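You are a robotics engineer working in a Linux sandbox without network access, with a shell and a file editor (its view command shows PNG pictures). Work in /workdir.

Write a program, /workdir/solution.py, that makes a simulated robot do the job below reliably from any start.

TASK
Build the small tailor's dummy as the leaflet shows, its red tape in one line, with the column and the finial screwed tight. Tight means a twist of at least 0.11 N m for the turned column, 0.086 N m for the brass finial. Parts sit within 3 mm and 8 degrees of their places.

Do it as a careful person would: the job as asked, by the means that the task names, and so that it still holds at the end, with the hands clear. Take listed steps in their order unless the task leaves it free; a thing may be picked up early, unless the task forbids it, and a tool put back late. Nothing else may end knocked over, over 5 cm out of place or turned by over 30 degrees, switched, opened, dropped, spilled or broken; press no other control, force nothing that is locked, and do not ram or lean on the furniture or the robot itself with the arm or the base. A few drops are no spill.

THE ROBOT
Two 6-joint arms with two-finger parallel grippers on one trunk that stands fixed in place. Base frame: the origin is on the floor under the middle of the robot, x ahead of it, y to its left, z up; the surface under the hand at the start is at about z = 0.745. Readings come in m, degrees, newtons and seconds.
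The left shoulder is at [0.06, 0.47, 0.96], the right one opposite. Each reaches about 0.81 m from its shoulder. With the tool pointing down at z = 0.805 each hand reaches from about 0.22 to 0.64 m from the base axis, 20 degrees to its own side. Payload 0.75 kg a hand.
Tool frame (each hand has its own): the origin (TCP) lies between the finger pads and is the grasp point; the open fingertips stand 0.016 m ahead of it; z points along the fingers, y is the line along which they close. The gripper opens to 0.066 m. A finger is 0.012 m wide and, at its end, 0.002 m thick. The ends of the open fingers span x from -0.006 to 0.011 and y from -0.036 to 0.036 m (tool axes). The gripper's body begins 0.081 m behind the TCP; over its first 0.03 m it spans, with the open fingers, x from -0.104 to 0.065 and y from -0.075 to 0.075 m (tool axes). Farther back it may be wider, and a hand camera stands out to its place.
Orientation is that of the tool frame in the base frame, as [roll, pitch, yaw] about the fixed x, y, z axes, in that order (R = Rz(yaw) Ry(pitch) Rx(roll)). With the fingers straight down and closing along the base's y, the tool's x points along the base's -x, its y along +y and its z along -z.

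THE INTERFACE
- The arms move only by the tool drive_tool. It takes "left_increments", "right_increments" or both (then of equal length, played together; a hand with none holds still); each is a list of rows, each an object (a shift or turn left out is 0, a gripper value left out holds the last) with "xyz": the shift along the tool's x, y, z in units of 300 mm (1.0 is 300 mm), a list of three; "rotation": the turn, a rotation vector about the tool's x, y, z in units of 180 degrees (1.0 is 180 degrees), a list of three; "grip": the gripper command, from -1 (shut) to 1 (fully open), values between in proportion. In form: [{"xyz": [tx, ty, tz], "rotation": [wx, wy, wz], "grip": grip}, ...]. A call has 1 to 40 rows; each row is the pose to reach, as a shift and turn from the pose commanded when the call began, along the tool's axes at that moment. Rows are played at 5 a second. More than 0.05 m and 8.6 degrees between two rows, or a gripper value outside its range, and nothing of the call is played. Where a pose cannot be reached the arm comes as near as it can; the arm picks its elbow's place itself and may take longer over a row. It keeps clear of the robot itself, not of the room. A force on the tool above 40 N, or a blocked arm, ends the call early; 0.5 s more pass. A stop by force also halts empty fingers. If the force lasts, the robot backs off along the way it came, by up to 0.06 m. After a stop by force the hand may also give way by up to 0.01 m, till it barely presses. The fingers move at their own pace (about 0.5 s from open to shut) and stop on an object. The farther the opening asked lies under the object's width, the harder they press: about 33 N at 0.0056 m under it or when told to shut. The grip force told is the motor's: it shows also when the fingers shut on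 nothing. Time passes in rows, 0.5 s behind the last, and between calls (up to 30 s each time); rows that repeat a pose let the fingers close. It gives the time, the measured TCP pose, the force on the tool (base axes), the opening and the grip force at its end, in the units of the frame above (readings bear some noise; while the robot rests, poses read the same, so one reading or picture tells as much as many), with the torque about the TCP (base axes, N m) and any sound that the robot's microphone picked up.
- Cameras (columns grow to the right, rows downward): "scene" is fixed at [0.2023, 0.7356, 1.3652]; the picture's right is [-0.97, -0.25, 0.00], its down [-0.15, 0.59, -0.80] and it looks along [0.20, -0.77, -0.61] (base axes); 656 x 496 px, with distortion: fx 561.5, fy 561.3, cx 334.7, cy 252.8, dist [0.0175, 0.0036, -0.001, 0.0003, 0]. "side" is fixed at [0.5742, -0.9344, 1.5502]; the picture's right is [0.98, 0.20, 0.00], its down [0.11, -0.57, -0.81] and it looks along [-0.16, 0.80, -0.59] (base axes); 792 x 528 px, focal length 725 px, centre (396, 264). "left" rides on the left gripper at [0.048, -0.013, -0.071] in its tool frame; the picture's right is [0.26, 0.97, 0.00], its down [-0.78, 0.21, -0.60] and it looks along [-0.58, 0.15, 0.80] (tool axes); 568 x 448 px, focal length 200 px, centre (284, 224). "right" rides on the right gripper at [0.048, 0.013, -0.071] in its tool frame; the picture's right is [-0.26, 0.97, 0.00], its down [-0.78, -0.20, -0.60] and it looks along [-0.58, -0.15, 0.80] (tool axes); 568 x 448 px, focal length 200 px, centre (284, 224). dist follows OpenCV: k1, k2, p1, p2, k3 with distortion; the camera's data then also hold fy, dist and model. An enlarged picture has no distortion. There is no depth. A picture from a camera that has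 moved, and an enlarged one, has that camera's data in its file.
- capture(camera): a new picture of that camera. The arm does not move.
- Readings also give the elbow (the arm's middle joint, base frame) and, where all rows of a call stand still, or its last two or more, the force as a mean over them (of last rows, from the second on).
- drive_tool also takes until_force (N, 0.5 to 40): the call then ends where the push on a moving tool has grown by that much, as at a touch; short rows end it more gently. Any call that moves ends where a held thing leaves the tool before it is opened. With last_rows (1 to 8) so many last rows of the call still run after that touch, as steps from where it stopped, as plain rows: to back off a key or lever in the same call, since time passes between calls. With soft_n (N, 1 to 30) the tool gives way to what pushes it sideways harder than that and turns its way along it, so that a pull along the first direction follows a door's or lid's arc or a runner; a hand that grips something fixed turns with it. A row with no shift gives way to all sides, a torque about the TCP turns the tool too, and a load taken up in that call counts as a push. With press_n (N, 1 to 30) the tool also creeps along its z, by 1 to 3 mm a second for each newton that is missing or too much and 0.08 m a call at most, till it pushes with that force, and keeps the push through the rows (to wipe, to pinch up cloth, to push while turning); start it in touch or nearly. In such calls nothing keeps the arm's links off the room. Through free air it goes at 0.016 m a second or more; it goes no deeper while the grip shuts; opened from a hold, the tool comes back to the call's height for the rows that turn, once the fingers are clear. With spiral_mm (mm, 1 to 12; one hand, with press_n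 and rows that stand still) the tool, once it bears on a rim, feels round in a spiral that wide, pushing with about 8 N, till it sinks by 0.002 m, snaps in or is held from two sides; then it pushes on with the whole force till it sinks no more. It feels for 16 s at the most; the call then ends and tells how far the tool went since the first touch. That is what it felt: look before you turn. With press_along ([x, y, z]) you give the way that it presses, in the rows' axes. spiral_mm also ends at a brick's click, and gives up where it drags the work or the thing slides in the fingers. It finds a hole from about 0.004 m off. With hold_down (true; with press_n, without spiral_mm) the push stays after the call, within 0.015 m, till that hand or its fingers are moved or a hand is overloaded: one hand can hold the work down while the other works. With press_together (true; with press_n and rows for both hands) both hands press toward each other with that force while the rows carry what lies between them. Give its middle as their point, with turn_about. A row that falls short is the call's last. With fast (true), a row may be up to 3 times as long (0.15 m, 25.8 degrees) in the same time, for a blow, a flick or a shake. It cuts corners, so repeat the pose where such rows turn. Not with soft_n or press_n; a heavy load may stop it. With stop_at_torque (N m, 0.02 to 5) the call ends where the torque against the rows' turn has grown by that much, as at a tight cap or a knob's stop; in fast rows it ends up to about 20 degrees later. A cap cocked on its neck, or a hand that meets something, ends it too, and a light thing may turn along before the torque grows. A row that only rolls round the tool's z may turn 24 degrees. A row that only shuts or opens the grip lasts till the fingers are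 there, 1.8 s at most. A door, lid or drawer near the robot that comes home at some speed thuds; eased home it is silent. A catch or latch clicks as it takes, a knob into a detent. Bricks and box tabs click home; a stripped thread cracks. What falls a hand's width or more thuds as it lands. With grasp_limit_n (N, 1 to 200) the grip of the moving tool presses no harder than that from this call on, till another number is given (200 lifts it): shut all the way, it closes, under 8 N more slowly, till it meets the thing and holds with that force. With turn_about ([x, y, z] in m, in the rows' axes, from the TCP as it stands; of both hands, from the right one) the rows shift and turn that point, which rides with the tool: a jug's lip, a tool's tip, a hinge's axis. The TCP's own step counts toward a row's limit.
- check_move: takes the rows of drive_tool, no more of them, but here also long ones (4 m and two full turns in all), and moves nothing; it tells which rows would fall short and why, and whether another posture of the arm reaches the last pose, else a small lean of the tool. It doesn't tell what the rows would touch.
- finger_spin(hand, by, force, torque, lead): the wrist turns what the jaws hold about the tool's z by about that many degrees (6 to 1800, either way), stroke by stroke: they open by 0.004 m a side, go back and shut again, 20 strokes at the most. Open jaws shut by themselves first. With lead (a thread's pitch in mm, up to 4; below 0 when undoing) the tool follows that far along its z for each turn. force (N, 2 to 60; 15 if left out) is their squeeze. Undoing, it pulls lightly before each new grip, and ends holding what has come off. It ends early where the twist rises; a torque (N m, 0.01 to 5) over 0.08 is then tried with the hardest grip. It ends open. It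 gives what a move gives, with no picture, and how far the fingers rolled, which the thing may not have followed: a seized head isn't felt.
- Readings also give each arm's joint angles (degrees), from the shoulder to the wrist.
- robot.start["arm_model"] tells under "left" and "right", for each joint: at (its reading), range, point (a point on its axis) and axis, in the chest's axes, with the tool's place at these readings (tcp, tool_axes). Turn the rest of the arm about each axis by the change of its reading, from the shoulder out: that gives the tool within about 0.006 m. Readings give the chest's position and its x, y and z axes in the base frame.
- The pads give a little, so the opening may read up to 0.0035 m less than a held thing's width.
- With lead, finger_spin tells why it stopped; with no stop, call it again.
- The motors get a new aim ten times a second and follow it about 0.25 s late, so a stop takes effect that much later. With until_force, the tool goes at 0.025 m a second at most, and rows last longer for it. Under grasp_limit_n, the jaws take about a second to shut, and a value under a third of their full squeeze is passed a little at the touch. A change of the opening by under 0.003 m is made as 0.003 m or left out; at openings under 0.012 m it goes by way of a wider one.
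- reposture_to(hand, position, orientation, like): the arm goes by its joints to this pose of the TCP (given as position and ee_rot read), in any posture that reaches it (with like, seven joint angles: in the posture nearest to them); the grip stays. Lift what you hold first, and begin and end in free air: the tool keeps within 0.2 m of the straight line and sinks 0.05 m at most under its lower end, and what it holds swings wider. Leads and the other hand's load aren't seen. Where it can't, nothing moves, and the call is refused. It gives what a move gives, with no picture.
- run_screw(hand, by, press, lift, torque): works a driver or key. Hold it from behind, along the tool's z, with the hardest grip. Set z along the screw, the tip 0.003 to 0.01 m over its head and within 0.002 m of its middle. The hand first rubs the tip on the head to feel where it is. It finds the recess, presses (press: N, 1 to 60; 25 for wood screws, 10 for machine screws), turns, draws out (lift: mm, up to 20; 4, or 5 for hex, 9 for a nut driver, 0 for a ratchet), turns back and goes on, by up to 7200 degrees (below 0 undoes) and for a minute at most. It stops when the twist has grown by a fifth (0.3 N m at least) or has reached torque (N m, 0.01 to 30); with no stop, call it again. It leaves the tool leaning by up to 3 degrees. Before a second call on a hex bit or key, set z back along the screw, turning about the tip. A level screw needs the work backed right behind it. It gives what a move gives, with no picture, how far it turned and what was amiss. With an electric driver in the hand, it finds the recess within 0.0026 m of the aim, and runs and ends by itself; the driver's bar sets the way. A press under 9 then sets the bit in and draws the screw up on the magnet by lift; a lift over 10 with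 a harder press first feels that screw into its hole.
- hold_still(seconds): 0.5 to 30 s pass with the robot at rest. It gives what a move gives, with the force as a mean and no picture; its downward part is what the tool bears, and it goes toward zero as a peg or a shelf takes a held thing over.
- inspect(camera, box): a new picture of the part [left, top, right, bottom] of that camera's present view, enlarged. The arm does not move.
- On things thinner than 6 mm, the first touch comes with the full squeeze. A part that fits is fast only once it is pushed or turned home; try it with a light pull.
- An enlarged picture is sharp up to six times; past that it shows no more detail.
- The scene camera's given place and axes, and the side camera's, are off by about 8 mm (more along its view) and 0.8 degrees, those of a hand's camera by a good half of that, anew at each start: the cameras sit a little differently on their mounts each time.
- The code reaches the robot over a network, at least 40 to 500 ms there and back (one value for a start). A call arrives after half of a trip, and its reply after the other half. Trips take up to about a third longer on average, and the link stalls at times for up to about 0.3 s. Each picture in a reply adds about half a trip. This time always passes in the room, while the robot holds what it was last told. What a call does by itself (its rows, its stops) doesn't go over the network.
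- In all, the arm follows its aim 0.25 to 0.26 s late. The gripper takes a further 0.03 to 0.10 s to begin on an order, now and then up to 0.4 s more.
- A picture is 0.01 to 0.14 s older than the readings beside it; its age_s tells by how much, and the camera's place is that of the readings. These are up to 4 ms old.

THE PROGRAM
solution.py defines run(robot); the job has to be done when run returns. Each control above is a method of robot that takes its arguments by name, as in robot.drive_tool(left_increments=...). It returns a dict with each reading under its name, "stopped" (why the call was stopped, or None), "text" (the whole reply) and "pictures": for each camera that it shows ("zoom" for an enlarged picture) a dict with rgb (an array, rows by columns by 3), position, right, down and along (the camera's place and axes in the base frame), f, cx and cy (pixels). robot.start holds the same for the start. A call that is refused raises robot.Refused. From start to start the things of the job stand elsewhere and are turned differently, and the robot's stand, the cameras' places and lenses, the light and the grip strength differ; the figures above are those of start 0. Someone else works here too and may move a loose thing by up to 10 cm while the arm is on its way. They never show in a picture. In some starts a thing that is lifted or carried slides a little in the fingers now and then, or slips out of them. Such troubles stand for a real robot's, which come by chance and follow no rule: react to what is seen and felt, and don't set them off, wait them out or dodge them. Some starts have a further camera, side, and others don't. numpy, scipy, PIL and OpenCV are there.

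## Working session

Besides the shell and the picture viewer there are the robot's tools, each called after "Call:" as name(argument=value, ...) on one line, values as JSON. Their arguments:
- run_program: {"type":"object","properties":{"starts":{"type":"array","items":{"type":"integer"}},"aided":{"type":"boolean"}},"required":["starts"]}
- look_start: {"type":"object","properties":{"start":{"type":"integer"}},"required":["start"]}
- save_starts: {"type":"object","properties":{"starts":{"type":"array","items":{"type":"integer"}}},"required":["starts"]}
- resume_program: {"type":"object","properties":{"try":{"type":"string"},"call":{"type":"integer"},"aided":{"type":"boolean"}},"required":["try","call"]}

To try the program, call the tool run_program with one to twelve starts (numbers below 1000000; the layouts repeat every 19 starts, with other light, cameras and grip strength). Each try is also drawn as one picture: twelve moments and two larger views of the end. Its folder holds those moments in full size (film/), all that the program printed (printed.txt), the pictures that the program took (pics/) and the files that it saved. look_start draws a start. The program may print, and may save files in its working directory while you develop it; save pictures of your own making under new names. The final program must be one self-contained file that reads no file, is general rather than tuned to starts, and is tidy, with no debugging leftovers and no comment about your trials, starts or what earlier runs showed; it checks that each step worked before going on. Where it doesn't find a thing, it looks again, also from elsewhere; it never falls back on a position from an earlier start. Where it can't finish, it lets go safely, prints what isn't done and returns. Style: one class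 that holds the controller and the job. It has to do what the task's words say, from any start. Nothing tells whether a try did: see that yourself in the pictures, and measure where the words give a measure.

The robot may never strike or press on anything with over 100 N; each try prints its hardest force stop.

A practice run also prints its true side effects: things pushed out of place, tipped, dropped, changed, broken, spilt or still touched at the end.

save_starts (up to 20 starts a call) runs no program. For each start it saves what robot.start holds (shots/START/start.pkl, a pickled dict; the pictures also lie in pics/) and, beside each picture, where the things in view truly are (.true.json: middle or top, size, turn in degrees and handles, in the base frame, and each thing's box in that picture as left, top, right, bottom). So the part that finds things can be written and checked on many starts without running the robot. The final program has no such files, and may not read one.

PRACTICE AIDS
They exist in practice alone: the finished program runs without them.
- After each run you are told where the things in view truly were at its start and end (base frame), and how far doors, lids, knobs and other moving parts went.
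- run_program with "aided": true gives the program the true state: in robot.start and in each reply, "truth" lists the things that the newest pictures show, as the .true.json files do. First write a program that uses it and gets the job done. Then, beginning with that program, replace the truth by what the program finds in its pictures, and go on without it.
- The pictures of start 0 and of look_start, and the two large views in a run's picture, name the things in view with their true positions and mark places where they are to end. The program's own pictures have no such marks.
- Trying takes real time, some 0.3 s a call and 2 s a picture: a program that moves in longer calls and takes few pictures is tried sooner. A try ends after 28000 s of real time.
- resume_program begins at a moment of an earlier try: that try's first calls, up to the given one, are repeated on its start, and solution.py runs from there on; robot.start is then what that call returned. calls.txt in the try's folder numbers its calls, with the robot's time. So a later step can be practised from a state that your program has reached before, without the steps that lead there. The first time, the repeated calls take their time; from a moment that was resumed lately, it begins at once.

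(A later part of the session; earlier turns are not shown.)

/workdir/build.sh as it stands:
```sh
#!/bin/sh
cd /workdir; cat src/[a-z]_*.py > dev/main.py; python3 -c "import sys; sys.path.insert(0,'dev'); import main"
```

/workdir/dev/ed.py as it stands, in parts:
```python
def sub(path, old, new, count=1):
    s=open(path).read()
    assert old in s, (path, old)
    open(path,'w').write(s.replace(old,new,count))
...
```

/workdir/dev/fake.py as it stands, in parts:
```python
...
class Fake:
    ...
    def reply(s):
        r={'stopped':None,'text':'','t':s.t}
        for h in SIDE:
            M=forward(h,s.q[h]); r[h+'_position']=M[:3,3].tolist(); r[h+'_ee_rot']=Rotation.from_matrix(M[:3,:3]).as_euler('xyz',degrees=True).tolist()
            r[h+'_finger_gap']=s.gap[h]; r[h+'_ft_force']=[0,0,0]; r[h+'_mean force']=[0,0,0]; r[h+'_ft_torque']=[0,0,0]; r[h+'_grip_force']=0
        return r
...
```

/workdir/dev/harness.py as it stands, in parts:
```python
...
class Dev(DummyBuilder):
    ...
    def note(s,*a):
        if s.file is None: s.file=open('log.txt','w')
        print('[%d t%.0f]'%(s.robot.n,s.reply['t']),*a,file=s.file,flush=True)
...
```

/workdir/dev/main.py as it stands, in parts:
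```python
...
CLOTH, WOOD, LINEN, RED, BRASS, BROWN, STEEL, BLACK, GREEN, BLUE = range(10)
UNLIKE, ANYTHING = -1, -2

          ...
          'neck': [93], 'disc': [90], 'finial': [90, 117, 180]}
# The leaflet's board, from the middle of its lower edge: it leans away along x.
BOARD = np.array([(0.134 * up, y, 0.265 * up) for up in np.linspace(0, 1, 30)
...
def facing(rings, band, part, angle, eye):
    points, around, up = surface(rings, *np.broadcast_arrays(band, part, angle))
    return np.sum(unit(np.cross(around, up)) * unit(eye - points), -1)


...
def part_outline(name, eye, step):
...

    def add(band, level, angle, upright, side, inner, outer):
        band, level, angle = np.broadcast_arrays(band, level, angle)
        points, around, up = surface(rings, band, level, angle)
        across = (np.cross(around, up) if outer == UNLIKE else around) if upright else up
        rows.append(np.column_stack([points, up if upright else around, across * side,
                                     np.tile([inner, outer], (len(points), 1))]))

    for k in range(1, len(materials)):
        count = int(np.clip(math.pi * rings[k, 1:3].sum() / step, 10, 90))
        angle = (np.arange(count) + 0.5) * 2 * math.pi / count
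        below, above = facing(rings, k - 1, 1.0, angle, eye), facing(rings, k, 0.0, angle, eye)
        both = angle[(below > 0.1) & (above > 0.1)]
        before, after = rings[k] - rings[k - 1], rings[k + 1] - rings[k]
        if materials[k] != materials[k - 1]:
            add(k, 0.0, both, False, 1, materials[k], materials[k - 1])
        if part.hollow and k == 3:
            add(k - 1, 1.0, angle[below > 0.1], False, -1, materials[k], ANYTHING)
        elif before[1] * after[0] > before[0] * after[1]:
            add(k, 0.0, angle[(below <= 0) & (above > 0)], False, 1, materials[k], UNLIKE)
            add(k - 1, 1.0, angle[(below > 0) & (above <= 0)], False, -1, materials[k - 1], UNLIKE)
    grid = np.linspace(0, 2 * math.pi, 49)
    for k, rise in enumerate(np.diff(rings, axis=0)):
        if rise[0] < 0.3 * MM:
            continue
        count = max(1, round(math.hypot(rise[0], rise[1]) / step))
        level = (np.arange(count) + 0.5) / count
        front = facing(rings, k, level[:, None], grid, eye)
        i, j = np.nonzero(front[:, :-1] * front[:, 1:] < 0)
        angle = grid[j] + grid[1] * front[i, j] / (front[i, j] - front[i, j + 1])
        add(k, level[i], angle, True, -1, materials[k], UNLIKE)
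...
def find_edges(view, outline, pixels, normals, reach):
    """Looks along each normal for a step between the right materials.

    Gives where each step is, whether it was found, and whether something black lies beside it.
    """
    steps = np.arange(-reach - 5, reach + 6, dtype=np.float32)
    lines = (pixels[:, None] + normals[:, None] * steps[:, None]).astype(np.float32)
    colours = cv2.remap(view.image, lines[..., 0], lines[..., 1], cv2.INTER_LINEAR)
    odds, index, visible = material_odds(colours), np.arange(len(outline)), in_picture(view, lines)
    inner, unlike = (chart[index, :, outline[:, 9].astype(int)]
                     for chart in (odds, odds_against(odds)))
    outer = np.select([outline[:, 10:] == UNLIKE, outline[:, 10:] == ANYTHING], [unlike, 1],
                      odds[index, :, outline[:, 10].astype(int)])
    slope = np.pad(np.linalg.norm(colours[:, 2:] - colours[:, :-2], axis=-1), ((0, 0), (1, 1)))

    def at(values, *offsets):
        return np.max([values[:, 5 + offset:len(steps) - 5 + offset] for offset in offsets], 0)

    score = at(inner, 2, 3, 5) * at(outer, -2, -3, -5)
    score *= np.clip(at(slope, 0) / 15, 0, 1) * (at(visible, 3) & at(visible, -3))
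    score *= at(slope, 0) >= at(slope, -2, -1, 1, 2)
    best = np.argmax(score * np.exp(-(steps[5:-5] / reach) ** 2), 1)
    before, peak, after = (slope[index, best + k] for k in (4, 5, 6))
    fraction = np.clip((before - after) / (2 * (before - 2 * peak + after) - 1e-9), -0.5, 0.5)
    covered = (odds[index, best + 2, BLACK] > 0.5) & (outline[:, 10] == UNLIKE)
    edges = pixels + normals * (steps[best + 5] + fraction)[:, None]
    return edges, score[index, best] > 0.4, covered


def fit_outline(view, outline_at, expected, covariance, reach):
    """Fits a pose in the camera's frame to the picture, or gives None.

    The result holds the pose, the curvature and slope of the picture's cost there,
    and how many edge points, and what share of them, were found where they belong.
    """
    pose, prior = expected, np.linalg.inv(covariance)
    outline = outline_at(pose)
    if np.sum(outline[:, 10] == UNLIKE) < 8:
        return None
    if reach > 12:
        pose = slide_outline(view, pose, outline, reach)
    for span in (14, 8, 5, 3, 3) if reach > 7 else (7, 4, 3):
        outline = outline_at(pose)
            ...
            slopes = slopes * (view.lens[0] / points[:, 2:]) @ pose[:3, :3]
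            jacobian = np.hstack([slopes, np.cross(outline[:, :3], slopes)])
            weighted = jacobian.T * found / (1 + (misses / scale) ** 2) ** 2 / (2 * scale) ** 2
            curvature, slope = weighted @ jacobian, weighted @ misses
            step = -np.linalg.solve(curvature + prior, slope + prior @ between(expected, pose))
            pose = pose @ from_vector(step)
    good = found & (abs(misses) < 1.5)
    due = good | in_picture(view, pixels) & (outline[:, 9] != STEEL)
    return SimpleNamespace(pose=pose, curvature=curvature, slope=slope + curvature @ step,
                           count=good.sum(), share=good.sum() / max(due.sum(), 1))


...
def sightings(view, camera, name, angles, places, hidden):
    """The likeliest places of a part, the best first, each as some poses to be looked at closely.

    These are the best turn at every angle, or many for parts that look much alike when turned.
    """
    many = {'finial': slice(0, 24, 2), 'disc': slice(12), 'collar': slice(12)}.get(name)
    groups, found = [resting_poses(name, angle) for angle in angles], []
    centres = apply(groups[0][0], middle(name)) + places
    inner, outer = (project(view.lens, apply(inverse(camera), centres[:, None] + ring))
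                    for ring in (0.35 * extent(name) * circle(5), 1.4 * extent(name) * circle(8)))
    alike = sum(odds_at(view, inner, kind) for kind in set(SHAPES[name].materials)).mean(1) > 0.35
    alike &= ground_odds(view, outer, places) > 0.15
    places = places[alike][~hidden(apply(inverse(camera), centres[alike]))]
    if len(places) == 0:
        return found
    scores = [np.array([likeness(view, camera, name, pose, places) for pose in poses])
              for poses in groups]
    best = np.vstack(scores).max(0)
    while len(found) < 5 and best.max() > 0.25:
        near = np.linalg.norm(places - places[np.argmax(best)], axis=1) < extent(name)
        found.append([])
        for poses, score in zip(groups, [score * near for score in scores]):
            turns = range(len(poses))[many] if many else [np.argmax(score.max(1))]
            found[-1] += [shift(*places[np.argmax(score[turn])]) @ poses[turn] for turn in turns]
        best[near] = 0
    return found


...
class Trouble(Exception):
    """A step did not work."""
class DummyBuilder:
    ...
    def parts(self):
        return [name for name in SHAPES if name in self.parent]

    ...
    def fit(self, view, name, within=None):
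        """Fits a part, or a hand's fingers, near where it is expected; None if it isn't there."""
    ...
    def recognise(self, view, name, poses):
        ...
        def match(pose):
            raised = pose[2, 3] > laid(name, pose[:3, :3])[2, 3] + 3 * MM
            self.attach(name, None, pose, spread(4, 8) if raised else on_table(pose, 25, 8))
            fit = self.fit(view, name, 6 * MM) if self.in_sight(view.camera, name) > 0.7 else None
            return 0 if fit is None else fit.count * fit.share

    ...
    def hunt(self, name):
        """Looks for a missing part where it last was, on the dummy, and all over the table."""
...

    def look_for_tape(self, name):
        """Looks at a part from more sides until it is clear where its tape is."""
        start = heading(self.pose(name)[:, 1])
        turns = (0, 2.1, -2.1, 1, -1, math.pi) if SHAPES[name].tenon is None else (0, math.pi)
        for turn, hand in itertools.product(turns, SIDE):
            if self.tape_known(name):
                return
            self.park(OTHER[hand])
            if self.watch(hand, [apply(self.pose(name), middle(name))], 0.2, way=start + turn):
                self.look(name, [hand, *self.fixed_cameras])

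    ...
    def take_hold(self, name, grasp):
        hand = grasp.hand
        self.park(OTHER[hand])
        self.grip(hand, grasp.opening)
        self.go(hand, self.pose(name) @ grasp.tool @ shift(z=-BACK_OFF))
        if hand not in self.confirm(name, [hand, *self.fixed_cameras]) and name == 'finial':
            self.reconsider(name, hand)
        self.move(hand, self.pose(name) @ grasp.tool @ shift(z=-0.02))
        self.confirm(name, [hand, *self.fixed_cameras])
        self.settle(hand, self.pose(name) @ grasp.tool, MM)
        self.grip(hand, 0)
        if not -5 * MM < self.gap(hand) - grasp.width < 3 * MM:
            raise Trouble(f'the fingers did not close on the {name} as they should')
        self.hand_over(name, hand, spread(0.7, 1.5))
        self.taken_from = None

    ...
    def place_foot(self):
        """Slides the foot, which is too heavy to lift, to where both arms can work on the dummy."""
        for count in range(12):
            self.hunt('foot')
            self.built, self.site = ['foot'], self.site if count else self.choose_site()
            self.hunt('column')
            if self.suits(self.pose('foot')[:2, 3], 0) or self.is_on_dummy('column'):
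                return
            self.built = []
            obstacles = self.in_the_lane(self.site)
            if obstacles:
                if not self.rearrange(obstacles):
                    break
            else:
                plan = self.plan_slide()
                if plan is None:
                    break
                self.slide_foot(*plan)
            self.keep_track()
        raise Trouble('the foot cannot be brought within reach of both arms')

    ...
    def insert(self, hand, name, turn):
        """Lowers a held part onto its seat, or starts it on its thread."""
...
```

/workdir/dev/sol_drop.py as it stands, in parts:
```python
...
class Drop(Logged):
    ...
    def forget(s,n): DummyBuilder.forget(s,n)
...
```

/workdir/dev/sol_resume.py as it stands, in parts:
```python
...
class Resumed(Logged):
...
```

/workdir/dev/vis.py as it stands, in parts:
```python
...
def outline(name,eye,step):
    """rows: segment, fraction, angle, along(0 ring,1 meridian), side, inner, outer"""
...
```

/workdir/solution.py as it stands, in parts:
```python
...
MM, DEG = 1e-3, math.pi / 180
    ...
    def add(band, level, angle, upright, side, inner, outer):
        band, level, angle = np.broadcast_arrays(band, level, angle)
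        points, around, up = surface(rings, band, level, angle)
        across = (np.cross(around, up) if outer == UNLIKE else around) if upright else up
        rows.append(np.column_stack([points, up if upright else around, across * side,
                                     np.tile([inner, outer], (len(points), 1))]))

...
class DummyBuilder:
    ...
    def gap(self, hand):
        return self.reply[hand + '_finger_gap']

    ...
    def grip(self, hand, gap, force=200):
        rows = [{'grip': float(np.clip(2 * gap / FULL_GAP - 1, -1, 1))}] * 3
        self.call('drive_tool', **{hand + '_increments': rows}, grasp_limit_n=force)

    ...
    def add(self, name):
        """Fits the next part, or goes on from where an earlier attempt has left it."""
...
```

```bash
cd /workdir && cat dev/sol_resume.py && sed -n 1,140p dev/harness.py | cut -c1-220
```

```text
import sys; sys.path.insert(0,'/workdir/dev')
from harness import *
LEAF=dict(centre=[.704,.132],yaw=-84)
class Wrap:
    def __init__(s,r,start): s.r=r; s.start=start
    def __getattr__(s,n): return getattr(s.r,n)
class Resumed(Logged):
    def job(s):
        for hand in SIDE:
            s.reposture(hand,s.joints[hand])
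            for gap in (0.02,FULL_GAP): s.grip(hand,gap); s.gauge_camera(hand)
        T=s.robot.truth; t=s.robot.other.get('leaflet',LEAF)
        s.leaflet=apply(frame(rot_z((t['yaw']+90)*DEG),[*t['centre'][:2],TABLE_Z])@shift(x=-.0965),BOARD)
        s.attach('foot',None,truepose(T['foot']),spread((5,5,.1),(.2,.2,1))); s.built=['foot']; s.site=s.pose('foot')[:2,3]; s.look('foot',s.fixed_cameras)
        for n in ORDER[1:]:
            if n not in T and n!='collar' or n in T and math.dist(T[n]['centre'][:2],T['foot']['centre'][:2])>.012: break
            s.attach(n,None,truepose(T[n]) if n in T else s.seat(n),spread(1,1)); s.mount(n,0,spread((.35,.35,.2),(.2,.2,1))); s.built.append(n); s.look(n,s.fixed_cameras)
        s.surveyed=True; s.say('resumed with',s.built); s.run()
def run(robot):
    start=dict(robot.hold_still(seconds=.5)); pics={}; truth=[]
    for c in ('scene','side','left','right'):
        try: r=robot.capture(camera=c)
        except robot.Refused: continue
        pics[c]=r['pictures'][c]; truth+=r['truth']
    start['pictures']=pics; start['truth']=truth
    launch(Resumed,Wrap(robot,start))
"""Dev helpers: truth comparison, picture overlays."""
import pickle, time, traceback, os
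from main import *
import main
np.set_printoptions(precision=2,suppress=True,linewidth=170)
NAMES={'dummy foot':'foot','brass collar':'collar','hip block':'hip','waist block':'waist','chest block':'chest','shoulder block':'shoulder','neck block':'neck','neck disc':'disc','turned column':'column','brass finial':
AXIS={'hip':-1.0,'waist':-0.5,'chest':2.6,'shoulder':2.0}
def truepose(t):
    n=NAMES[t['name']]
    R=rot_z(t['yaw']*DEG)
    if n=='column' and t['tilt']>45: R=R@rot_y(t['tilt']*DEG)
    return frame(R,np.array(t['centre'])-R[:,2]*SHAPES[n].height/2+R[:,1]*AXIS.get(n,0)*MM)
class Spy:
    def __init__(s,robot):
        s.r=robot; s.start=robot.start; s.Refused=robot.Refused; s.truth={}; s.other={}; s.n=0; s.age={}; s.take(robot.start); s.texts=[]; s.log=lambda *a:None
    def take(s,r):
        for t in r.get('truth') or []:
            if t['name'] in NAMES: s.truth[NAMES[t['name']]]=t; s.age[NAMES[t['name']]]=s.n
            else: s.other[t['name']]=t
    def __getattr__(s,n):
        f=getattr(s.r,n)
        def g(**k):
            try: r=f(**k)
            except s.Refused as e: s.n+=1; s.log('REFUSED',n,e); raise
            s.n+=1; s.take(r); s.texts.append((s.n,n,{a:(b if 'increments' not in a else len(b)) for a,b in k.items()},r.get('text')))
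            if r.get('stopped'): s.log('STOPPED',r['stopped'])
            for l in (r.get('text') or '').split('\n'):
                if 'sound' in l.lower() or 'thud' in l or 'crack' in l: s.log('SOUND',l)
            return r
        return g
def mm(v): return np.round(np.r_[v[:3]/MM,v[3:]/DEG],1)
def short(v): return '('+','.join('%g'%x for x in v)+')'
class Dev(DummyBuilder):
    verbose=False; keep=False
    def __init__(s,robot):
        s.shots=0; s.file=None
        super().__init__(Spy(robot))
        s.robot.log=s.note
    def note(s,*a):
        if s.file is None: s.file=open('log.txt','w')
        print('[%d t%.0f]'%(s.robot.n,s.reply['t']),*a,file=s.file,flush=True)
    def say(s,*a): print('[%d t%.0f]'%(s.robot.n,s.reply['t']),*a); s.note(*a)
    def seed(s,name):
        s.attach(name,None,truepose(s.robot.truth[name]),spread((1,1,.1),(.2,.2,3)) if name!='column' or s.robot.truth[name]['tilt']<45 else spread((.3,1,1),(3,1,1)))
    def err(s,name):
        t=s.robot.truth.get(name)
        if t is None or name not in s.parent: return None
        P=s.pose(name); c=apply(P,middle(name)-[0,AXIS.get(name,0)*MM,0])
        return np.round(np.r_[(c-t['centre'])/MM,wrap(heading(P[:,0])-t['yaw']*DEG)/DEG if SHAPES[name].taped and t['tilt']<45 else wrap(heading(P[:,2])-t['yaw']*DEG)/DEG if t['tilt']>45 else 0,lean(P)/DEG-t['tilt']],1)
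    def es(s,name):
        e=s.err(name); return name+(short(e) if e is not None else '?')
    def tr(s,name):
        t=s.robot.truth.get(name); return '%s %s yaw %s tilt %s'%(name,t['centre'],t['yaw'],t['tilt']) if t else name+'?'
    def fit(s,view,name,within=None):
        f=super().fit(view,name,within); s.shots+=1
        s.note('     fit %d %s %s'%(s.shots,view.camera,name),None if f is None else 'n %d share %.2f sur %.1f'%(f.count,f.share,f.surprise),s.es(name) if name in SHAPES else '')
        bad=f is None or f.count<22 or f.share<(0.65 if within else .55) or f.surprise>30
        if s.keep or bad:
            im=np.clip(view.image,0,255).astype(np.uint8).copy()
            if f is not None:
                o=s.outline_function(view,name)(f.pose)
                if len(o):
                    px,nn=edge_pixels(view,f.pose,o); tg,fo,_=find_edges(view,o,px,nn,3); gd=fo&(np.linalg.norm(tg-px,axis=1)<1.5)
                    for u,g in zip(px,gd): cv2.circle(im,(int(round(u[0])),int(round(u[1]))),1,(0,255,255) if g else (255,0,255),-1)
            os.makedirs('o',exist_ok=True); cv2.imwrite('o/%03d_%s_%s.jpg'%(s.shots,view.camera,name),im[...,::-1])
        return f
    def finish(s):
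        open('texts.txt','w').write('\n'.join('%s %s %s\n%s'%t for t in s.robot.texts))
class Logged(Dev):
    def job(s): s.run()
    def find(s,view,name,angles):
        super().find(view,name,angles); lying=name in s.parent and not upright(s.pose(name))
        if name in s.parent:
            e=s.err(name); s.note('found',view.camera,s.es(name),'lying' if lying else '')
            if e is not None and np.abs(e[:3]).max()>25: s.say('FALSE FIND',view.camera,s.es(name))
    def survey(s):
        super().survey()
        t=s.robot.other.get('leaflet'); c=s.leaflet[:43].mean(0); d=s.leaflet[42]-s.leaflet[0]
        le='' if t is None else short(np.round(np.r_[(c-apply(frame(rot_z((t['yaw']+90)*DEG),[*t['centre'][:2],TABLE_Z]),[-.0965,0,0]))[:2]/MM,heading(d)/DEG-t['yaw']-180]))
        s.note('survey',*[s.es(n)+('' if s.tape_known(n) else '*') for n in SHAPES])
        odd=[s.es(n)+('' if s.tape_known(n) else '*') for n in SHAPES if n not in s.parent or not s.tape_known(n) or s.err(n) is not None and (np.abs(s.err(n)[:3]).max()>4 or abs(s.err(n)[3])>6)]
        s.say('survey',*odd,'leaflet',le,'cpu %.0f'%time.process_time())
    def forget(s,name):
        if traceback.extract_stack(limit=2)[0].name!='recognise': s.say('forget',s.es(name),traceback.extract_stack(limit=2)[0].name)
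        super().forget(name)
    def watch(s,h,*a,**k):
        r=super().watch(h,*a,**k); s.note('watch',h,r); return r
    def take_hold(s,n,g):
        s.note('take',g.hand,g.tilt,s.es(n),s.tr(n)); super().take_hold(n,g); s.note('held gap %.1f'%(s.gap(g.hand)/MM),s.es(n),s.tr(n))
    def check_hold(s,h,n,c):
        a=inverse(s.pose(h))@s.pose(n); e=s.es(n)
        try: return super().check_hold(h,n,c)
        finally: s.note('check_hold',e,'->',s.es(n),'moved',short(mm(between(a,inverse(s.pose(h))@s.pose(n)))),'gap %.1f'%(s.gap(h)/MM))
    def put(s,h,n,P):
        s.note('put',n,P[:3,3]); super().put(h,n,P); s.note('put done',s.es(n),s.tr(n))
    def nudge(s,n):
        s.say('nudge',s.es(n),s.tr(n)); r=super().nudge(n); s.note('nudged',r,s.tr(n)); return r
    def slide_foot(s,g,w): super().slide_foot(g,w); s.note('slid',s.es('foot'),s.tr('foot'))
    def misfit(s,n):
        m=super().misfit(n); s.note('misfit',n,'aside %.1f above %.1f lean %.1f turn %.1f'%(m.aside/MM,m.above/MM,m.lean/DEG,m.turn/DEG),s.es(n),s.tr(n),[s.reply[h+'_ft_force'] for h in SIDE if s.carrier(n)==h]); return 
    def creep(s,h,*t,**k):
        a=(s.pose(h)-t[-1])[:3,3]/MM; super().creep(h,*t,**k); s.note('creep',h,len(t),short(np.round(a,1)),'->',short(np.round((s.pose(h)-t[-1])[:3,3]/MM,1)),s.reply[h+'_ft_force'])
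    def twist(s,h,r):
        t=super().twist(h,r); s.note('   twist',r,'%.3f'%t,'q6 %.0f'%(s.joints[h][5]/DEG)); return t
    def regrip(s,n): super().regrip(n); s.note('regrip',s.es(n),s.tr(n),s.tr('shoulder' if n=='finial' else 'foot'))
    def add(s,n):
        s.note('ADD',n); super().add(n); s.note('added',s.es(n),s.tr(n))
    def build(s):
        try: super().build()
        except Trouble as e:
            s.say('recover',repr(e),' < '.join('%s:%d'%(f.name,f.lineno) for f in traceback.extract_tb(e.__traceback__)[::-1][:5] if 'main' in f.filename)); s.troubles=getattr(s,'troubles',0)+1
            if s.troubles>s.patience: raise RuntimeError('enough')
            raise
    patience=12
    def finish(s):
        super().finish(); s.say('end cpu %.0f'%time.process_time(),' '.join('%s %.0f'%(n[:3],s.robot.truth[n]['yaw']) for n in ('hip','waist','chest','shoulder','neck') if n in s.robot.truth))
def launch(cls,robot):
    b=cls(robot)
    try: b.job()
    except Exception as e: b.say('EXC',repr(e),' < '.join('%s:%d'%(f.name,f.lineno) for f in traceback.extract_tb(e.__traceback__)[::-1][:7]))
    finally: b.finish()
```

```bash
cd /workdir && awk '$2>520 && $2<860 {printf "%s:%s:%s ", $1,int($2),substr($4,1,3)}' runs/044_start207/calls.txt | fold -w 220
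```

```text
374:520:dri 375:522:dri 376:523:dri 377:524:dri 378:525:dri 379:526:dri 380:528:dri 381:529:dri 382:530:dri 383:531:dri 384:533:dri 385:534:dri 386:535:dri 387:536:dri 388:538:dri 389:544:dri 390:550:dri 391:550:ins 392:
551:ins 393:551:ins 394:553:dri 395:554:dri 396:556:dri 397:557:dri 398:558:dri 399:559:dri 400:561:dri 401:562:dri 402:563:dri 403:564:dri 404:565:dri 405:567:dri 406:568:dri 407:569:dri 408:570:dri 409:571:dri 410:573:
dri 411:574:dri 412:575:hol 413:576:hol 414:578:hol 415:579:dri 416:580:hol 417:581:hol 418:583:hol 419:583:dri 420:585:hol 421:586:hol 422:587:hol 423:588:dri 424:590:hol 425:591:hol 426:592:hol 427:593:dri 428:595:hol 
429:596:hol 430:597:hol 431:599:dri 432:601:dri 433:601:ins 434:602:ins 435:602:ins 436:603:ins 437:603:ins 438:604:ins 439:604:ins 440:605:ins 441:605:ins 442:607:rep 443:610:dri 444:613:dri 445:614:dri 446:615:rep 447:
620:dri 448:622:dri 449:623:ins 450:623:ins 451:624:ins 452:626:dri 453:626:ins 454:627:ins 455:627:ins 456:629:dri 457:631:dri 458:633:dri 459:633:ins 460:634:ins 461:634:ins 462:635:rep 463:637:dri 464:638:rep 465:641:
dri 466:643:dri 467:643:ins 468:644:ins 469:645:ins 470:645:ins 471:645:ins 472:647:ins 473:647:ins 474:649:dri 475:650:rep 476:654:dri 477:655:dri 478:656:ins 479:656:ins 480:657:ins 481:659:dri 482:659:ins 483:659:ins 
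484:660:ins 485:662:dri 486:663:dri 487:665:dri 488:667:dri 489:669:dri 490:670:rep 491:673:dri 492:675:dri 493:675:ins 494:676:ins 495:678:dri 496:679:rep 497:682:dri 498:684:dri 499:685:ins 500:685:ins 501:686:ins 502:
688:dri 503:688:ins 504:688:ins 505:689:ins 506:691:dri 507:693:dri 508:694:dri 509:697:dri 510:698:rep 511:701:dri 512:703:dri 513:703:ins 514:704:ins 515:706:dri 516:707:rep 517:710:dri 518:712:dri 519:712:ins 520:712:
ins 521:713:ins 522:715:dri 523:715:ins 524:716:ins 525:716:ins 526:718:dri 527:720:dri 528:721:dri 529:723:dri 530:725:dri 531:726:dri 532:728:dri 533:729:rep 534:733:dri 535:734:dri 536:735:ins 537:735:ins 538:737:dri 
539:738:rep 540:741:dri 541:743:dri 542:744:ins 543:744:ins 544:745:ins 545:746:dri 546:747:ins 547:747:ins 548:748:ins 549:750:dri 550:752:dri 551:753:dri 552:756:dri 553:757:rep 554:760:dri 555:762:dri 556:762:ins 557:
763:ins 558:764:dri 559:766:rep 560:769:dri 561:771:dri 562:771:ins 563:771:ins 564:772:ins 565:772:ins 566:773:ins 567:773:ins 568:775:dri 569:776:ins 570:776:ins 571:777:ins 572:779:dri 573:780:dri 574:782:dri 575:784:
dri 576:785:dri 577:787:dri 578:789:dri 579:790:dri 580:793:dri 581:794:rep 582:797:dri 583:799:dri 584:799:ins 585:800:ins 586:800:ins 587:801:ins 588:802:ins 589:802:ins 590:803:ins 591:804:ins 592:804:ins 593:806:dri 
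594:807:rep 595:810:dri 596:813:dri 597:813:ins 598:813:ins 599:814:ins 600:816:dri 601:816:ins 602:816:ins 603:817:ins 604:819:dri 605:820:dri 606:822:dri 607:824:dri 608:824:ins 609:824:ins 610:825:ins 611:825:ins 612:
826:ins 613:826:ins 614:827:rep 615:831:dri 616:832:dri 617:833:rep 618:837:dri 619:840:dri 620:841:dri 621:841:ins 622:842:ins 623:842:ins 624:843:ins 625:843:ins 626:844:ins 627:844:ins 628:845:ins 629:847:dri 630:847:
ins 631:847:ins 632:848:ins 633:848:ins 634:850:dri 635:852:dri 636:853:dri 637:855:dri 638:856:dri 639:857:dri 640:859:dri 
```

```bash
cd /workdir && cp solution.py /workdir/dev/final_044.py && rm -rf /workdir/dev/src_044 && cp -r src dev/src_044 && python - <<'E'
s=open('dev/sol_resume.py').read()
s=s.replace("class Resumed(Logged):\n","class Resumed(Logged):\n    keep=True\n    def add(s,n):\n        super().add(n); raise RuntimeError('enough')\n    def grip(s,h,g,force=200):\n        super().grip(h,g,force); s.note('grip',h,'%.1f -> %.1f'%(g/MM,s.gap(h)/MM),s.reply[h+'_ft_force'])\n")
open('solution.py','w').write(s)
E
```

```text
(no output)
```

Call:
resume_program(try="044_start207", call=473, aided=true)

```text
start 207: the program ran to its end; ended at 776 s after 62 calls; force stops 0; side effects: none; picture: runs/045_start207/film.png
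truly, at the start (base frame, m): dummy foot middle [0.309, 0.126, 0.76], turned -157.0 degrees; brass collar middle [0.598, 0.279, 0.75], turned 38.0 degrees; hip block middle [0.526, -0.088, 0.772], turned -94.0 degrees; waist block middle [0.398, 0.269, 0.77], turned 155.0 degrees; chest block middle [0.329, -0.161, 0.768], turned 155.0 degrees; shoulder block middle [0.654, 0.374, 0.771], turned -88.0 degrees; neck block middle [0.499, -0.002, 0.764], turned 59.0 degrees; neck disc middle [0.515, 0.327, 0.75], turned 111.0 degrees; turned column middle [0.475, 0.16, 0.761], turned 77.0 degrees; brass finial middle [0.549, 0.13, 0.759], turned -102.0 degrees; bearing strap middle [0.38, 0.99, 0.75], turned -90.0 degrees; sealed ink pot middle [0.47, 1.0, 0.766], turned -90.0 degrees; bearing strap middle [0.38, 1.045, 0.75], turned -90.0 degrees; bearing block middle [0.38, 1.1, 0.76], turned -90.0 degrees; label squeegee middle [0.545, 1.043, 0.776], turned -90.0 degrees
truly, at the end (base frame, m): dummy foot middle [0.309, 0.125, 0.76], turned -157.0 degrees; brass collar middle [0.595, 0.283, 0.75], turned 48.0 degrees; hip block middle [0.526, -0.088, 0.772], turned -94.0 degrees; waist block middle [0.398, 0.269, 0.77], turned 155.0 degrees; chest block middle [0.329, -0.161, 0.768], turned 155.0 degrees; shoulder block middle [0.654, 0.374, 0.771], turned -88.0 degrees; neck block middle [0.473, 0.202, 0.764], turned 27.0 degrees; neck disc middle [0.515, 0.327, 0.75], turned 111.0 degrees; turned column middle [0.309, 0.125, 0.808], turned -103.0 degrees; brass finial middle [0.511, 0.262, 0.759], turned -83.0 degrees; new rubber middle [0.394, -0.84, 0.765], turned -90.0 degrees; wooden rest middle [0.394, -0.84, 0.753], turned -90.0 degrees; clamp bar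 middle [0.49, -0.84, 0.751], turned -87.0 degrees
hand can fit the collar from where it is.
[41 t661] nudge collar(2.3,13.7,15.6,0,95.9) collar [0.595, 0.283, 0.75] yaw 48.0 tilt 0
[41 t661] recover Trouble('no hand can fit the collar from where it is') add:2078 < build:2108
Trouble with 2 parts fitted: no hand can fit the collar from where it is.
[43 t661] nudge collar(2.3,13.7,15.6,0,95.9) collar [0.595, 0.283, 0.75] yaw 48.0 tilt 0
[43 t661] recover Trouble('no hand can fit the collar from where it is') add:2078 < build:2108
Trouble with 2 parts fitted: no hand can fit the collar from where it is.
[45 t661] nudge collar(2.3,13.7,15.6,0,95.9) collar [0.595, 0.283, 0.75] yaw 48.0 tilt 0
[45 t661] recover Trouble('no hand can fit the collar from where it is') add:2078 < build:2108
Trouble with 2 parts fitted: no hand can fit the collar from where it is.
[47 t661] nudge collar(2.3,13.7,15.6,0,95.9) collar [0.595, 0.283, 0.75] yaw 48.0 tilt 0
[47 t661] recover Trouble('no hand can fit the collar from where it is') add:2078 < build:2108
Trouble with 2 parts fitted: no hand can fit the collar from where it is.
[49 t661] nudge collar(2.3,13.7,15.6,0,95.9) collar [0.595, 0.283, 0.75] yaw 48.0 tilt 0
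[49 t661] recover Trouble('no hand can fit the collar from where it is') add:2078 < build:2108
Trouble with 2 parts fitted: no hand can fit the collar from where it is.
[51 t661] nudge collar(2.3,13.7,15.6,0,95.9) collar [0.595, 0.283, 0.75] yaw 48.0 tilt 0
[51 t661] recover Trouble('no hand can fit the collar from where it is') add:2078 < build:2108
Trouble with 2 parts fitted: no hand can fit the collar from where it is.
[53 t661] nudge collar(2.3,13.7,15.6,0,95.9) collar [0.595, 0.283, 0.75] yaw 48.0 tilt 0
[53 t661] recover Trouble('no hand can fit the collar from where it is') add:2078 < build:2108
Trouble with 2 parts fitted: no hand can fit the collar from where it is.
[55 t661] nudge collar(2.3,13.7,15.6,0,95.9) collar [0.595, 0.283, 0.75] yaw 48.0 tilt 0
[55 t661] recover Trouble('no hand can fit the collar from where it is') add:2078 < build:2108
Trouble with 2 parts fitted: no hand can fit the collar from where it is.
[57 t661] nudge collar(2.3,13.7,15.6,0,95.9) collar [0.595, 0.283, 0.75] yaw 48.0 tilt 0
[57 t661] recover Trouble('no hand can fit the collar from where it is') add:2078 < build:2108
Trouble with 2 parts fitted: no hand can fit the collar from where it is.
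Not fitted right: collar, hip, waist, chest, shoulder, neck, disc, finial.
[57 t661] end cpu 101 hip -94 wai 155 che 155 sho -88 nec 27
```

```bash
cd /workdir && grep -n 'collar' runs/045_start207/log.txt | head -50 | cut -c1-170; ls runs/045_start207/o | grep collar | head -50 | tr '\n' ' '; cat mont.py
```

```text
66:[27 t661]      fit 56 scene collar None collar(-287.1,-160.3,77.2,0,0)
67:[27 t661]      fit 57 scene collar None collar(-287.1,-160.3,77.2,0,0)
68:[28 t661]      fit 58 scene collar None collar(-287.1,-160.3,102.2,0,0)
69:[28 t661]      fit 59 scene collar None collar(-287.1,-160.3,102.2,0,0)
70:[29 t661]      fit 60 scene collar n 68 share 0.69 sur 0.0 collar(0,-3,0,0,0)
71:[29 t661]      fit 61 scene collar n 75 share 0.87 sur 2.7 collar(0,12,16.1,0,90)
72:[29 t661]      fit 62 scene collar n 20 share 0.23 sur 0.0 collar(0,12,16.1,0,90)
73:[29 t661]      fit 63 scene collar n 17 share 0.20 sur 0.2 collar(0,12,16.1,0,90)
74:[29 t661]      fit 64 scene collar n 17 share 0.20 sur 0.3 collar(0,17,16.1,0,90)
75:[29 t661]      fit 65 scene collar n 13 share 0.15 sur 0.1 collar(5,12,16.1,0,90)
76:[29 t661]      fit 66 scene collar n 9 share 0.10 sur 0.1 collar(-5,17,16.1,0,90)
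77:[29 t661]      fit 67 scene collar n 13 share 0.12 sur 0.1 collar(5,12,16.1,0,90)
78:[29 t661]      fit 68 scene collar n 18 share 0.17 sur 0.2 collar(5,12,16.1,0,90)
79:[29 t661]      fit 69 scene collar n 17 share 0.16 sur 0.3 collar(5,12,16.1,0,90)
80:[29 t661]      fit 70 scene collar n 21 share 0.20 sur 0.4 collar(0,12,16.1,0,90)
81:[29 t661]      fit 71 scene collar n 26 share 0.25 sur 1.2 collar(0,12,16.1,0,90)
82:[29 t661]      fit 72 scene collar n 85 share 0.83 sur 1.8 collar(0,12,16.1,0,90)
83:[29 t661]      fit 73 scene collar n 85 share 0.83 sur 1.8 collar(0,12,16.1,0,90)
84:[29 t661]      fit 74 scene collar n 85 share 0.83 sur 1.8 collar(0,12,16.1,0,90)
85:[30 t661]      fit 75 side collar None collar(2.3,13.5,15.6,0,95.9)
86:[30 t661] found scene collar(2.3,13.5,15.6,0,95.9) lying
134:[35 t661] ADD collar
135:[35 t661] misfit collar aside 334.4 above -56.1 lean 95.9 turn 0.0 collar(2.3,13.7,15.6,0,95.9) collar [0.595, 0.283, 0.75] yaw 48.0 tilt 0 []
136:[35 t661] nudge collar(2.3,13.7,15.6,0,95.9) collar [0.595, 0.283, 0.75] yaw 48.0 tilt 0
137:[35 t661] nudged False collar [0.595, 0.283, 0.75] yaw 48.0 tilt 0
138:[35 t661] recover Trouble('no hand can fit the collar from where it is') add:2078 < build:2108
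139:[37 t661] ADD collar
140:[37 t661] misfit collar aside 334.4 above -56.1 lean 95.9 turn 0.0 collar(2.3,13.7,15.6,0,95.9) collar [0.595, 0.283, 0.75] yaw 48.0 tilt 0 []
141:[37 t661] nudge collar(2.3,13.7,15.6,0,95.9) collar [0.595, 0.283, 0.75] yaw 48.0 tilt 0
142:[37 t661] nudged False collar [0.595, 0.283, 0.75] yaw 48.0 tilt 0
143:[37 t661] recover Trouble('no hand can fit the collar from where it is') add:2078 < build:2108
144:[39 t661] ADD collar
145:[39 t661] misfit collar aside 334.4 above -56.1 lean 95.9 turn 0.0 collar(2.3,13.7,15.6,0,95.9) collar [0.595, 0.283, 0.75] yaw 48.0 tilt 0 []
146:[39 t661] nudge collar(2.3,13.7,15.6,0,95.9) collar [0.595, 0.283, 0.75] yaw 48.0 tilt 0
147:[39 t661] nudged False collar [0.595, 0.283, 0.75] yaw 48.0 tilt 0
148:[39 t661] recover Trouble('no hand can fit the collar from where it is') add:2078 < build:2108
149:[41 t661] ADD collar
150:[41 t661] misfit collar aside 334.4 above -56.1 lean 95.9 turn 0.0 collar(2.3,13.7,15.6,0,95.9) collar [0.595, 0.283, 0.75] yaw 48.0 tilt 0 []
151:[41 t661] nudge collar(2.3,13.7,15.6,0,95.9) collar [0.595, 0.283, 0.75] yaw 48.0 tilt 0
152:[41 t661] nudged False collar [0.595, 0.283, 0.75] yaw 48.0 tilt 0
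153:[41 t661] recover Trouble('no hand can fit the collar from where it is') add:2078 < build:2108
154:[43 t661] ADD collar
155:[43 t661] misfit collar aside 334.4 above -56.1 lean 95.9 turn 0.0 collar(2.3,13.7,15.6,0,95.9) collar [0.595, 0.283, 0.75] yaw 48.0 tilt 0 []
156:[43 t661] nudge collar(2.3,13.7,15.6,0,95.9) collar [0.595, 0.283, 0.75] yaw 48.0 tilt 0
157:[43 t661] nudged False collar [0.595, 0.283, 0.75] yaw 48.0 tilt 0
158:[43 t661] recover Trouble('no hand can fit the collar from where it is') add:2078 < build:2108
159:[45 t661] ADD collar
160:[45 t661] misfit collar aside 334.4 above -56.1 lean 95.9 turn 0.0 collar(2.3,13.7,15.6,0,95.9) collar [0.595, 0.283, 0.75] yaw 48.0 tilt 0 []
161:[45 t661] nudge collar(2.3,13.7,15.6,0,95.9) collar [0.595, 0.283, 0.75] yaw 48.0 tilt 0
162:[45 t661] nudged False collar [0.595, 0.283, 0.75] yaw 48.0 tilt 0
056_scene_collar.jpg 057_scene_collar.jpg 058_scene_collar.jpg 059_scene_collar.jpg 060_scene_collar.jpg 061_scene_collar.jpg 062_scene_collar.jpg 063_scene_collar.jpg 064_scene_collar.jpg 065_scene_collar.jpg 066_scene_collar.jpg 067_scene_collar.jpg 068_scene_collar.jpg 069_scene_collar.jpg 070_scene_collar.jpg 071_scene_collar.jpg 072_scene_collar.jpg 073_scene_collar.jpg 074_scene_collar.jpg 075_side_collar.jpg import pickle, numpy as np, cv2, json
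ims=[]
for i in range(19):
    s=pickle.load(open(f'shots/{i}/start.pkl','rb'))
    p=s['pictures']
    print(i,list(p),p['scene']['rgb'].shape,np.round(p['scene']['position'],2),p['scene']['f'],p['left']['f'],p['left']['rgb'].shape, s['chest position'], p['side']['position'] if 'side' in p else '')
    im=cv2.resize(p['scene']['rgb'],(492,372))
    cv2.putText(im,str(i),(5,25),0,0.8,(255,0,0),2)
    ims.append(im)
ims.append(ims[0]*0)
for k in range(2):
    sub=ims[k*12:(k+1)*12]
    rows=[np.hstack(sub[j:j+4]) for j in range(0,len(sub),4)]
    cv2.imwrite(f'v/m{k}.png',np.vstack(rows)[...,::-1])
for i in range(19):
    t=json.load(open(f'shots/{i}/pics/000_scene.true.json'))
    print(i)
    for o in t['things']: print('   ',o['name'],o['centre'],o['size'],o['yaw'],o['tilt'],o['foot_top_z'])
```

```bash
cd /workdir && python - <<'E'
import cv2,numpy as np
d='runs/045_start207/o/'
ims=[cv2.resize(cv2.imread(d+n),(640,480)) for n in ('060_scene_collar.jpg','061_scene_collar.jpg','074_scene_collar.jpg','075_side_collar.jpg')]
cv2.imwrite('v/collar207.png',np.vstack([np.hstack(ims[:2]),np.hstack(ims[2:])]))
E
```

```text
(no output)
```

View /workdir/v/collar207.png

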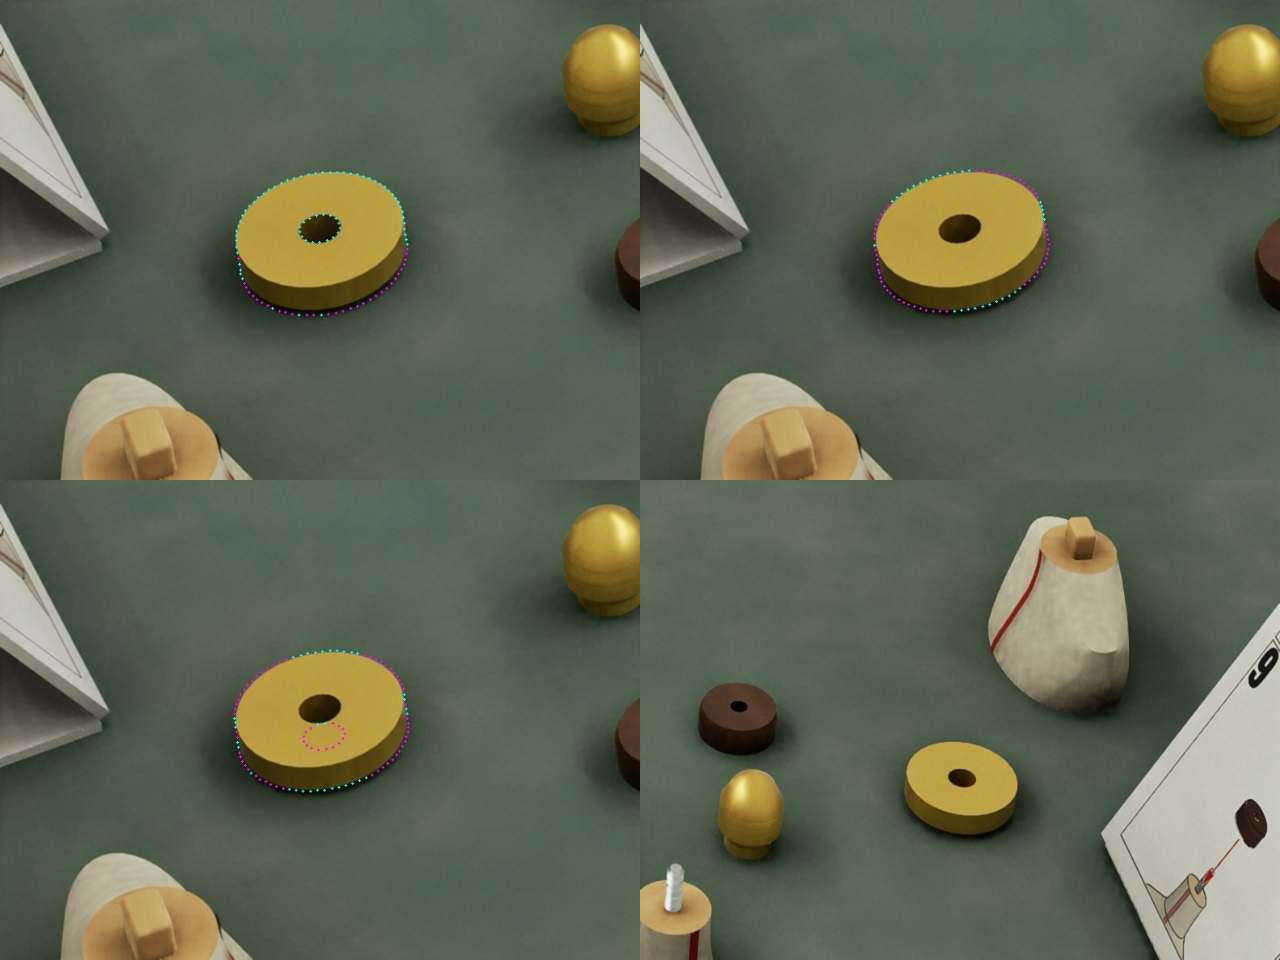

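```bash
cd /workdir && cat dev/ed.py && python - <<'E'
import sys; sys.path.insert(0,'dev')
from ed import *
sub(A,"""    grid = np.linspace(0, 2 * math.pi, 49)
""","""    for band, level, side in [(0, 0.0, 1), (2, 1.0, -1)] if part.hollow else []:
        angle = round_ring(0)
        seen = facing(rings, band, level, angle, eye) > 0.1
        add(band, level, angle[seen], False, side, materials[band], BORE)
    grid = np.linspace(0, 2 * math.pi, 49)
""")
sub(A,"""    for k in range(1, len(materials)):
        count = int(np.clip(math.pi * rings[k, 1:3].sum() / step, 10, 90))
        angle = (np.arange(count) + 0.5) * 2 * math.pi / count
""","""    def round_ring(k):
        count = int(np.clip(math.pi * rings[k, 1:3].sum() / step, 10, 90))
        return (np.arange(count) + 0.5) * 2 * math.pi / count

    for k in range(1, len(materials) - part.hollow):
        angle = round_ring(k)
""")
sub(A,"""        if part.hollow and k == 3:
            add(k - 1, 1.0, angle[below > 0.1], False, -1, materials[k], ANYTHING)
        elif before[1]""","""        if before[1]""")
sub(A,"UNLIKE, ANYTHING = -1, -2","UNLIKE, BORE = -1, -2")
sub(B,"outline[:, 10:] == ANYTHING]","outline[:, 10:] == BORE]")
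sub(B,"""    The result holds the pose, the curvature and slope of the picture's cost there,
    and how many edge points, and what share of them, were found where they belong.
""","""    The result holds the pose, the curvature and slope of the picture's cost there, how many
    edge points and what share of them were found where they belong, and a merit. In that a
    bore counts for much: nothing else tells a ring that lies flat from one that is on edge.
""")
sub(B,"""    return SimpleNamespace(pose=pose, curvature=curvature, slope=slope + curvature @ step,
                           count=good.sum(), share=good.sum() / max(due.sum(), 1))
""","""    count, share, bore = good.sum(), good.sum() / max(due.sum(), 1), good[outline[:, 10] == BORE]
    merit = count * share * (0.25 + bore.mean() if len(bore) else 1)
    return SimpleNamespace(pose=pose, curvature=curvature, slope=slope + curvature @ step,
                           count=count, share=share, merit=merit)
""")
sub(S,"return 0 if fit is None else fit.count * fit.share","return 0 if fit is None else fit.merit")
sub(B,"""    many = {'finial': slice(0, 24, 2), 'disc': slice(12), 'collar': slice(12)}.get(name)
""","""    many = AMBIGUOUS.get(name)
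""")
sub(A,"""# The leaflet's board,""","""# The parts that look much alike however they rest, and which of their turns are compared.
AMBIGUOUS = {'collar': slice(12), 'disc': slice(12), 'finial': slice(0, 24, 2)}
# The leaflet's board,""")
sub(G,"and name == 'finial':\n            self.reconsider","and name in AMBIGUOUS:\n            self.reconsider")
sub(H,"""            if plan is None:
                raise Trouble(f'no hand can fit the {name} from where it is')
""","""            if plan is None:
                self.find_afresh(name)
                raise Trouble(f'no hand can fit the {name} from where it is')
""")
sub(S,"""    def look_for_tape(self, name):""",'''    def find_afresh(self, name):
        """Gives up what is believed of a part, and looks for it from close by."""
        if name in self.parts():
            self.forget(name)
        self.hunt(name)

    def look_for_tape(self, name):''')
E
./build.sh && grep -n ANYTHING dev/*.py src/*.py | cut -c1-120; awk 'length>100' dev/main.py; cat dev/sol_drop.py | cut -c1-200
```

```text
def sub(path, old, new, count=1):
    s=open(path).read()
    assert old in s, (path, old)
    open(path,'w').write(s.replace(old,new,count))
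def cut(path, start, end, new):
    s=open(path).read()
    i=s.index(start); j=s.index(end,i) if end else len(s)
    open(path,'w').write(s[:i]+new+s[j:])
import glob
A,B,C,D,E,S,F,G,H=sorted(glob.glob('/workdir/src/[a-z]_*.py'))
dev/final_044.py:232:UNLIKE, ANYTHING = -1, -2
dev/final_044.py:435:            add(k - 1, 1.0, angle[below > 0.1], False, -1, materials[k], ANYTHING)
dev/final_044.py:653:    outer = np.select([outline[:, 10:] == UNLIKE, outline[:, 10:] == ANYTHING], [unlike, 1],
dev/main.py:232:UNLIKE, ANYTHING = -1, -2
dev/main.py:435:            add(k - 1, 1.0, angle[below > 0.1], False, -1, materials[k], ANYTHING)
dev/main.py:653:    outer = np.select([outline[:, 10:] == UNLIKE, outline[:, 10:] == ANYTHING], [unlike, 1],
src/b_vision.py:4:UNLIKE, ANYTHING = -1, -2
src/b_vision.py:207:            add(k - 1, 1.0, angle[below > 0.1], False, -1, materials[k], ANYTHING)
src/b_vision.py:425:    outer = np.select([outline[:, 10:] == UNLIKE, outline[:, 10:] == ANYTHING], [unlike, 1],
import sys; sys.path.insert(0,'/workdir/dev')
from harness import *
class Drop(Logged):
    def job(s):
        rng=np.random.default_rng(int(abs(s.reply['left_position'][0])*1e4))
        s.survey(); s.site=s.pose('foot')[:2,3]
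        for name in list(rng.permutation(ORDER[1:]))+list(rng.permutation(ORDER[1:])):
            try:
                if name not in s.parent: continue
                good=s.good_grasps(name,s.surroundings(BUILDER,ignore=[name]))
                if not good: s.say('no grasp',s.tr(name)); continue
                g=good[0]; h=g.hand; was=upright(s.pose(name)); s.pick(name,g)
                spots=s.free_spots(name,0.06) or s.free_spots(name,0.03)
                height=rng.choice([.06,.12,.2,.28]); P=s.pose(name).copy(); P[:3,3]=spots[0]+[0,0,height]
                goal=s.joints_for(h,s.tool_for(name,P))
                if not in_range(goal): goal=s.raised(h,s.joints[h],s.pose(h)[2,3]+height,1)
                s.travel(h,goal)
                a=rng.uniform(0,6.28); v=np.array([math.cos(a),math.sin(a),0])*.02; R=s.command[h][:3,:3]; p0=apply(s.pose(name),middle(name))
                rows=[{'xyz':(R.T@v*(k+1)/.3).tolist(),'grip':-1 if k<1 else min(1,2*(g.width+.012)/.066-1)} for k in range(5)]
                s.call('drive_tool',**{h+'_increments':rows}); s.forget(name); s.reposture(h,s.joints[h]); s.call('hold_still',seconds=4); s.park(h)
                for c in s.fixed_cameras: s.robot.capture(camera=c)
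                t=s.robot.truth[name]; fresh=s.robot.n-s.robot.age[name]<2
                s.keep_track()
                s.say('DROP',name,'up' if was else 'lying','h %.2f'%(p0[2]-TABLE_Z),'moved %.2f'%math.dist(p0[:2]+2.5*v[:2],t['centre'][:2]),t['centre'],'tilt',t['tilt'],'' if fresh else 'STALE','foun
            except Trouble as e:
                s.say('trouble',name,e); s.clear_hands(); s.keep_track()
    def forget(s,n): DummyBuilder.forget(s,n)
def run(robot): launch(Drop,robot)Traceback (most recent call last):
  File "<stdin>", line 3, in <module>
  File "/workdir/dev/ed.py", line 3, in sub
    assert old in s, (path, old)
           ^^^^^^^^
AssertionError: ('/workdir/src/a_geometry.py', '    grid = np.linspace(0, 2 * math.pi, 49)\n')
```

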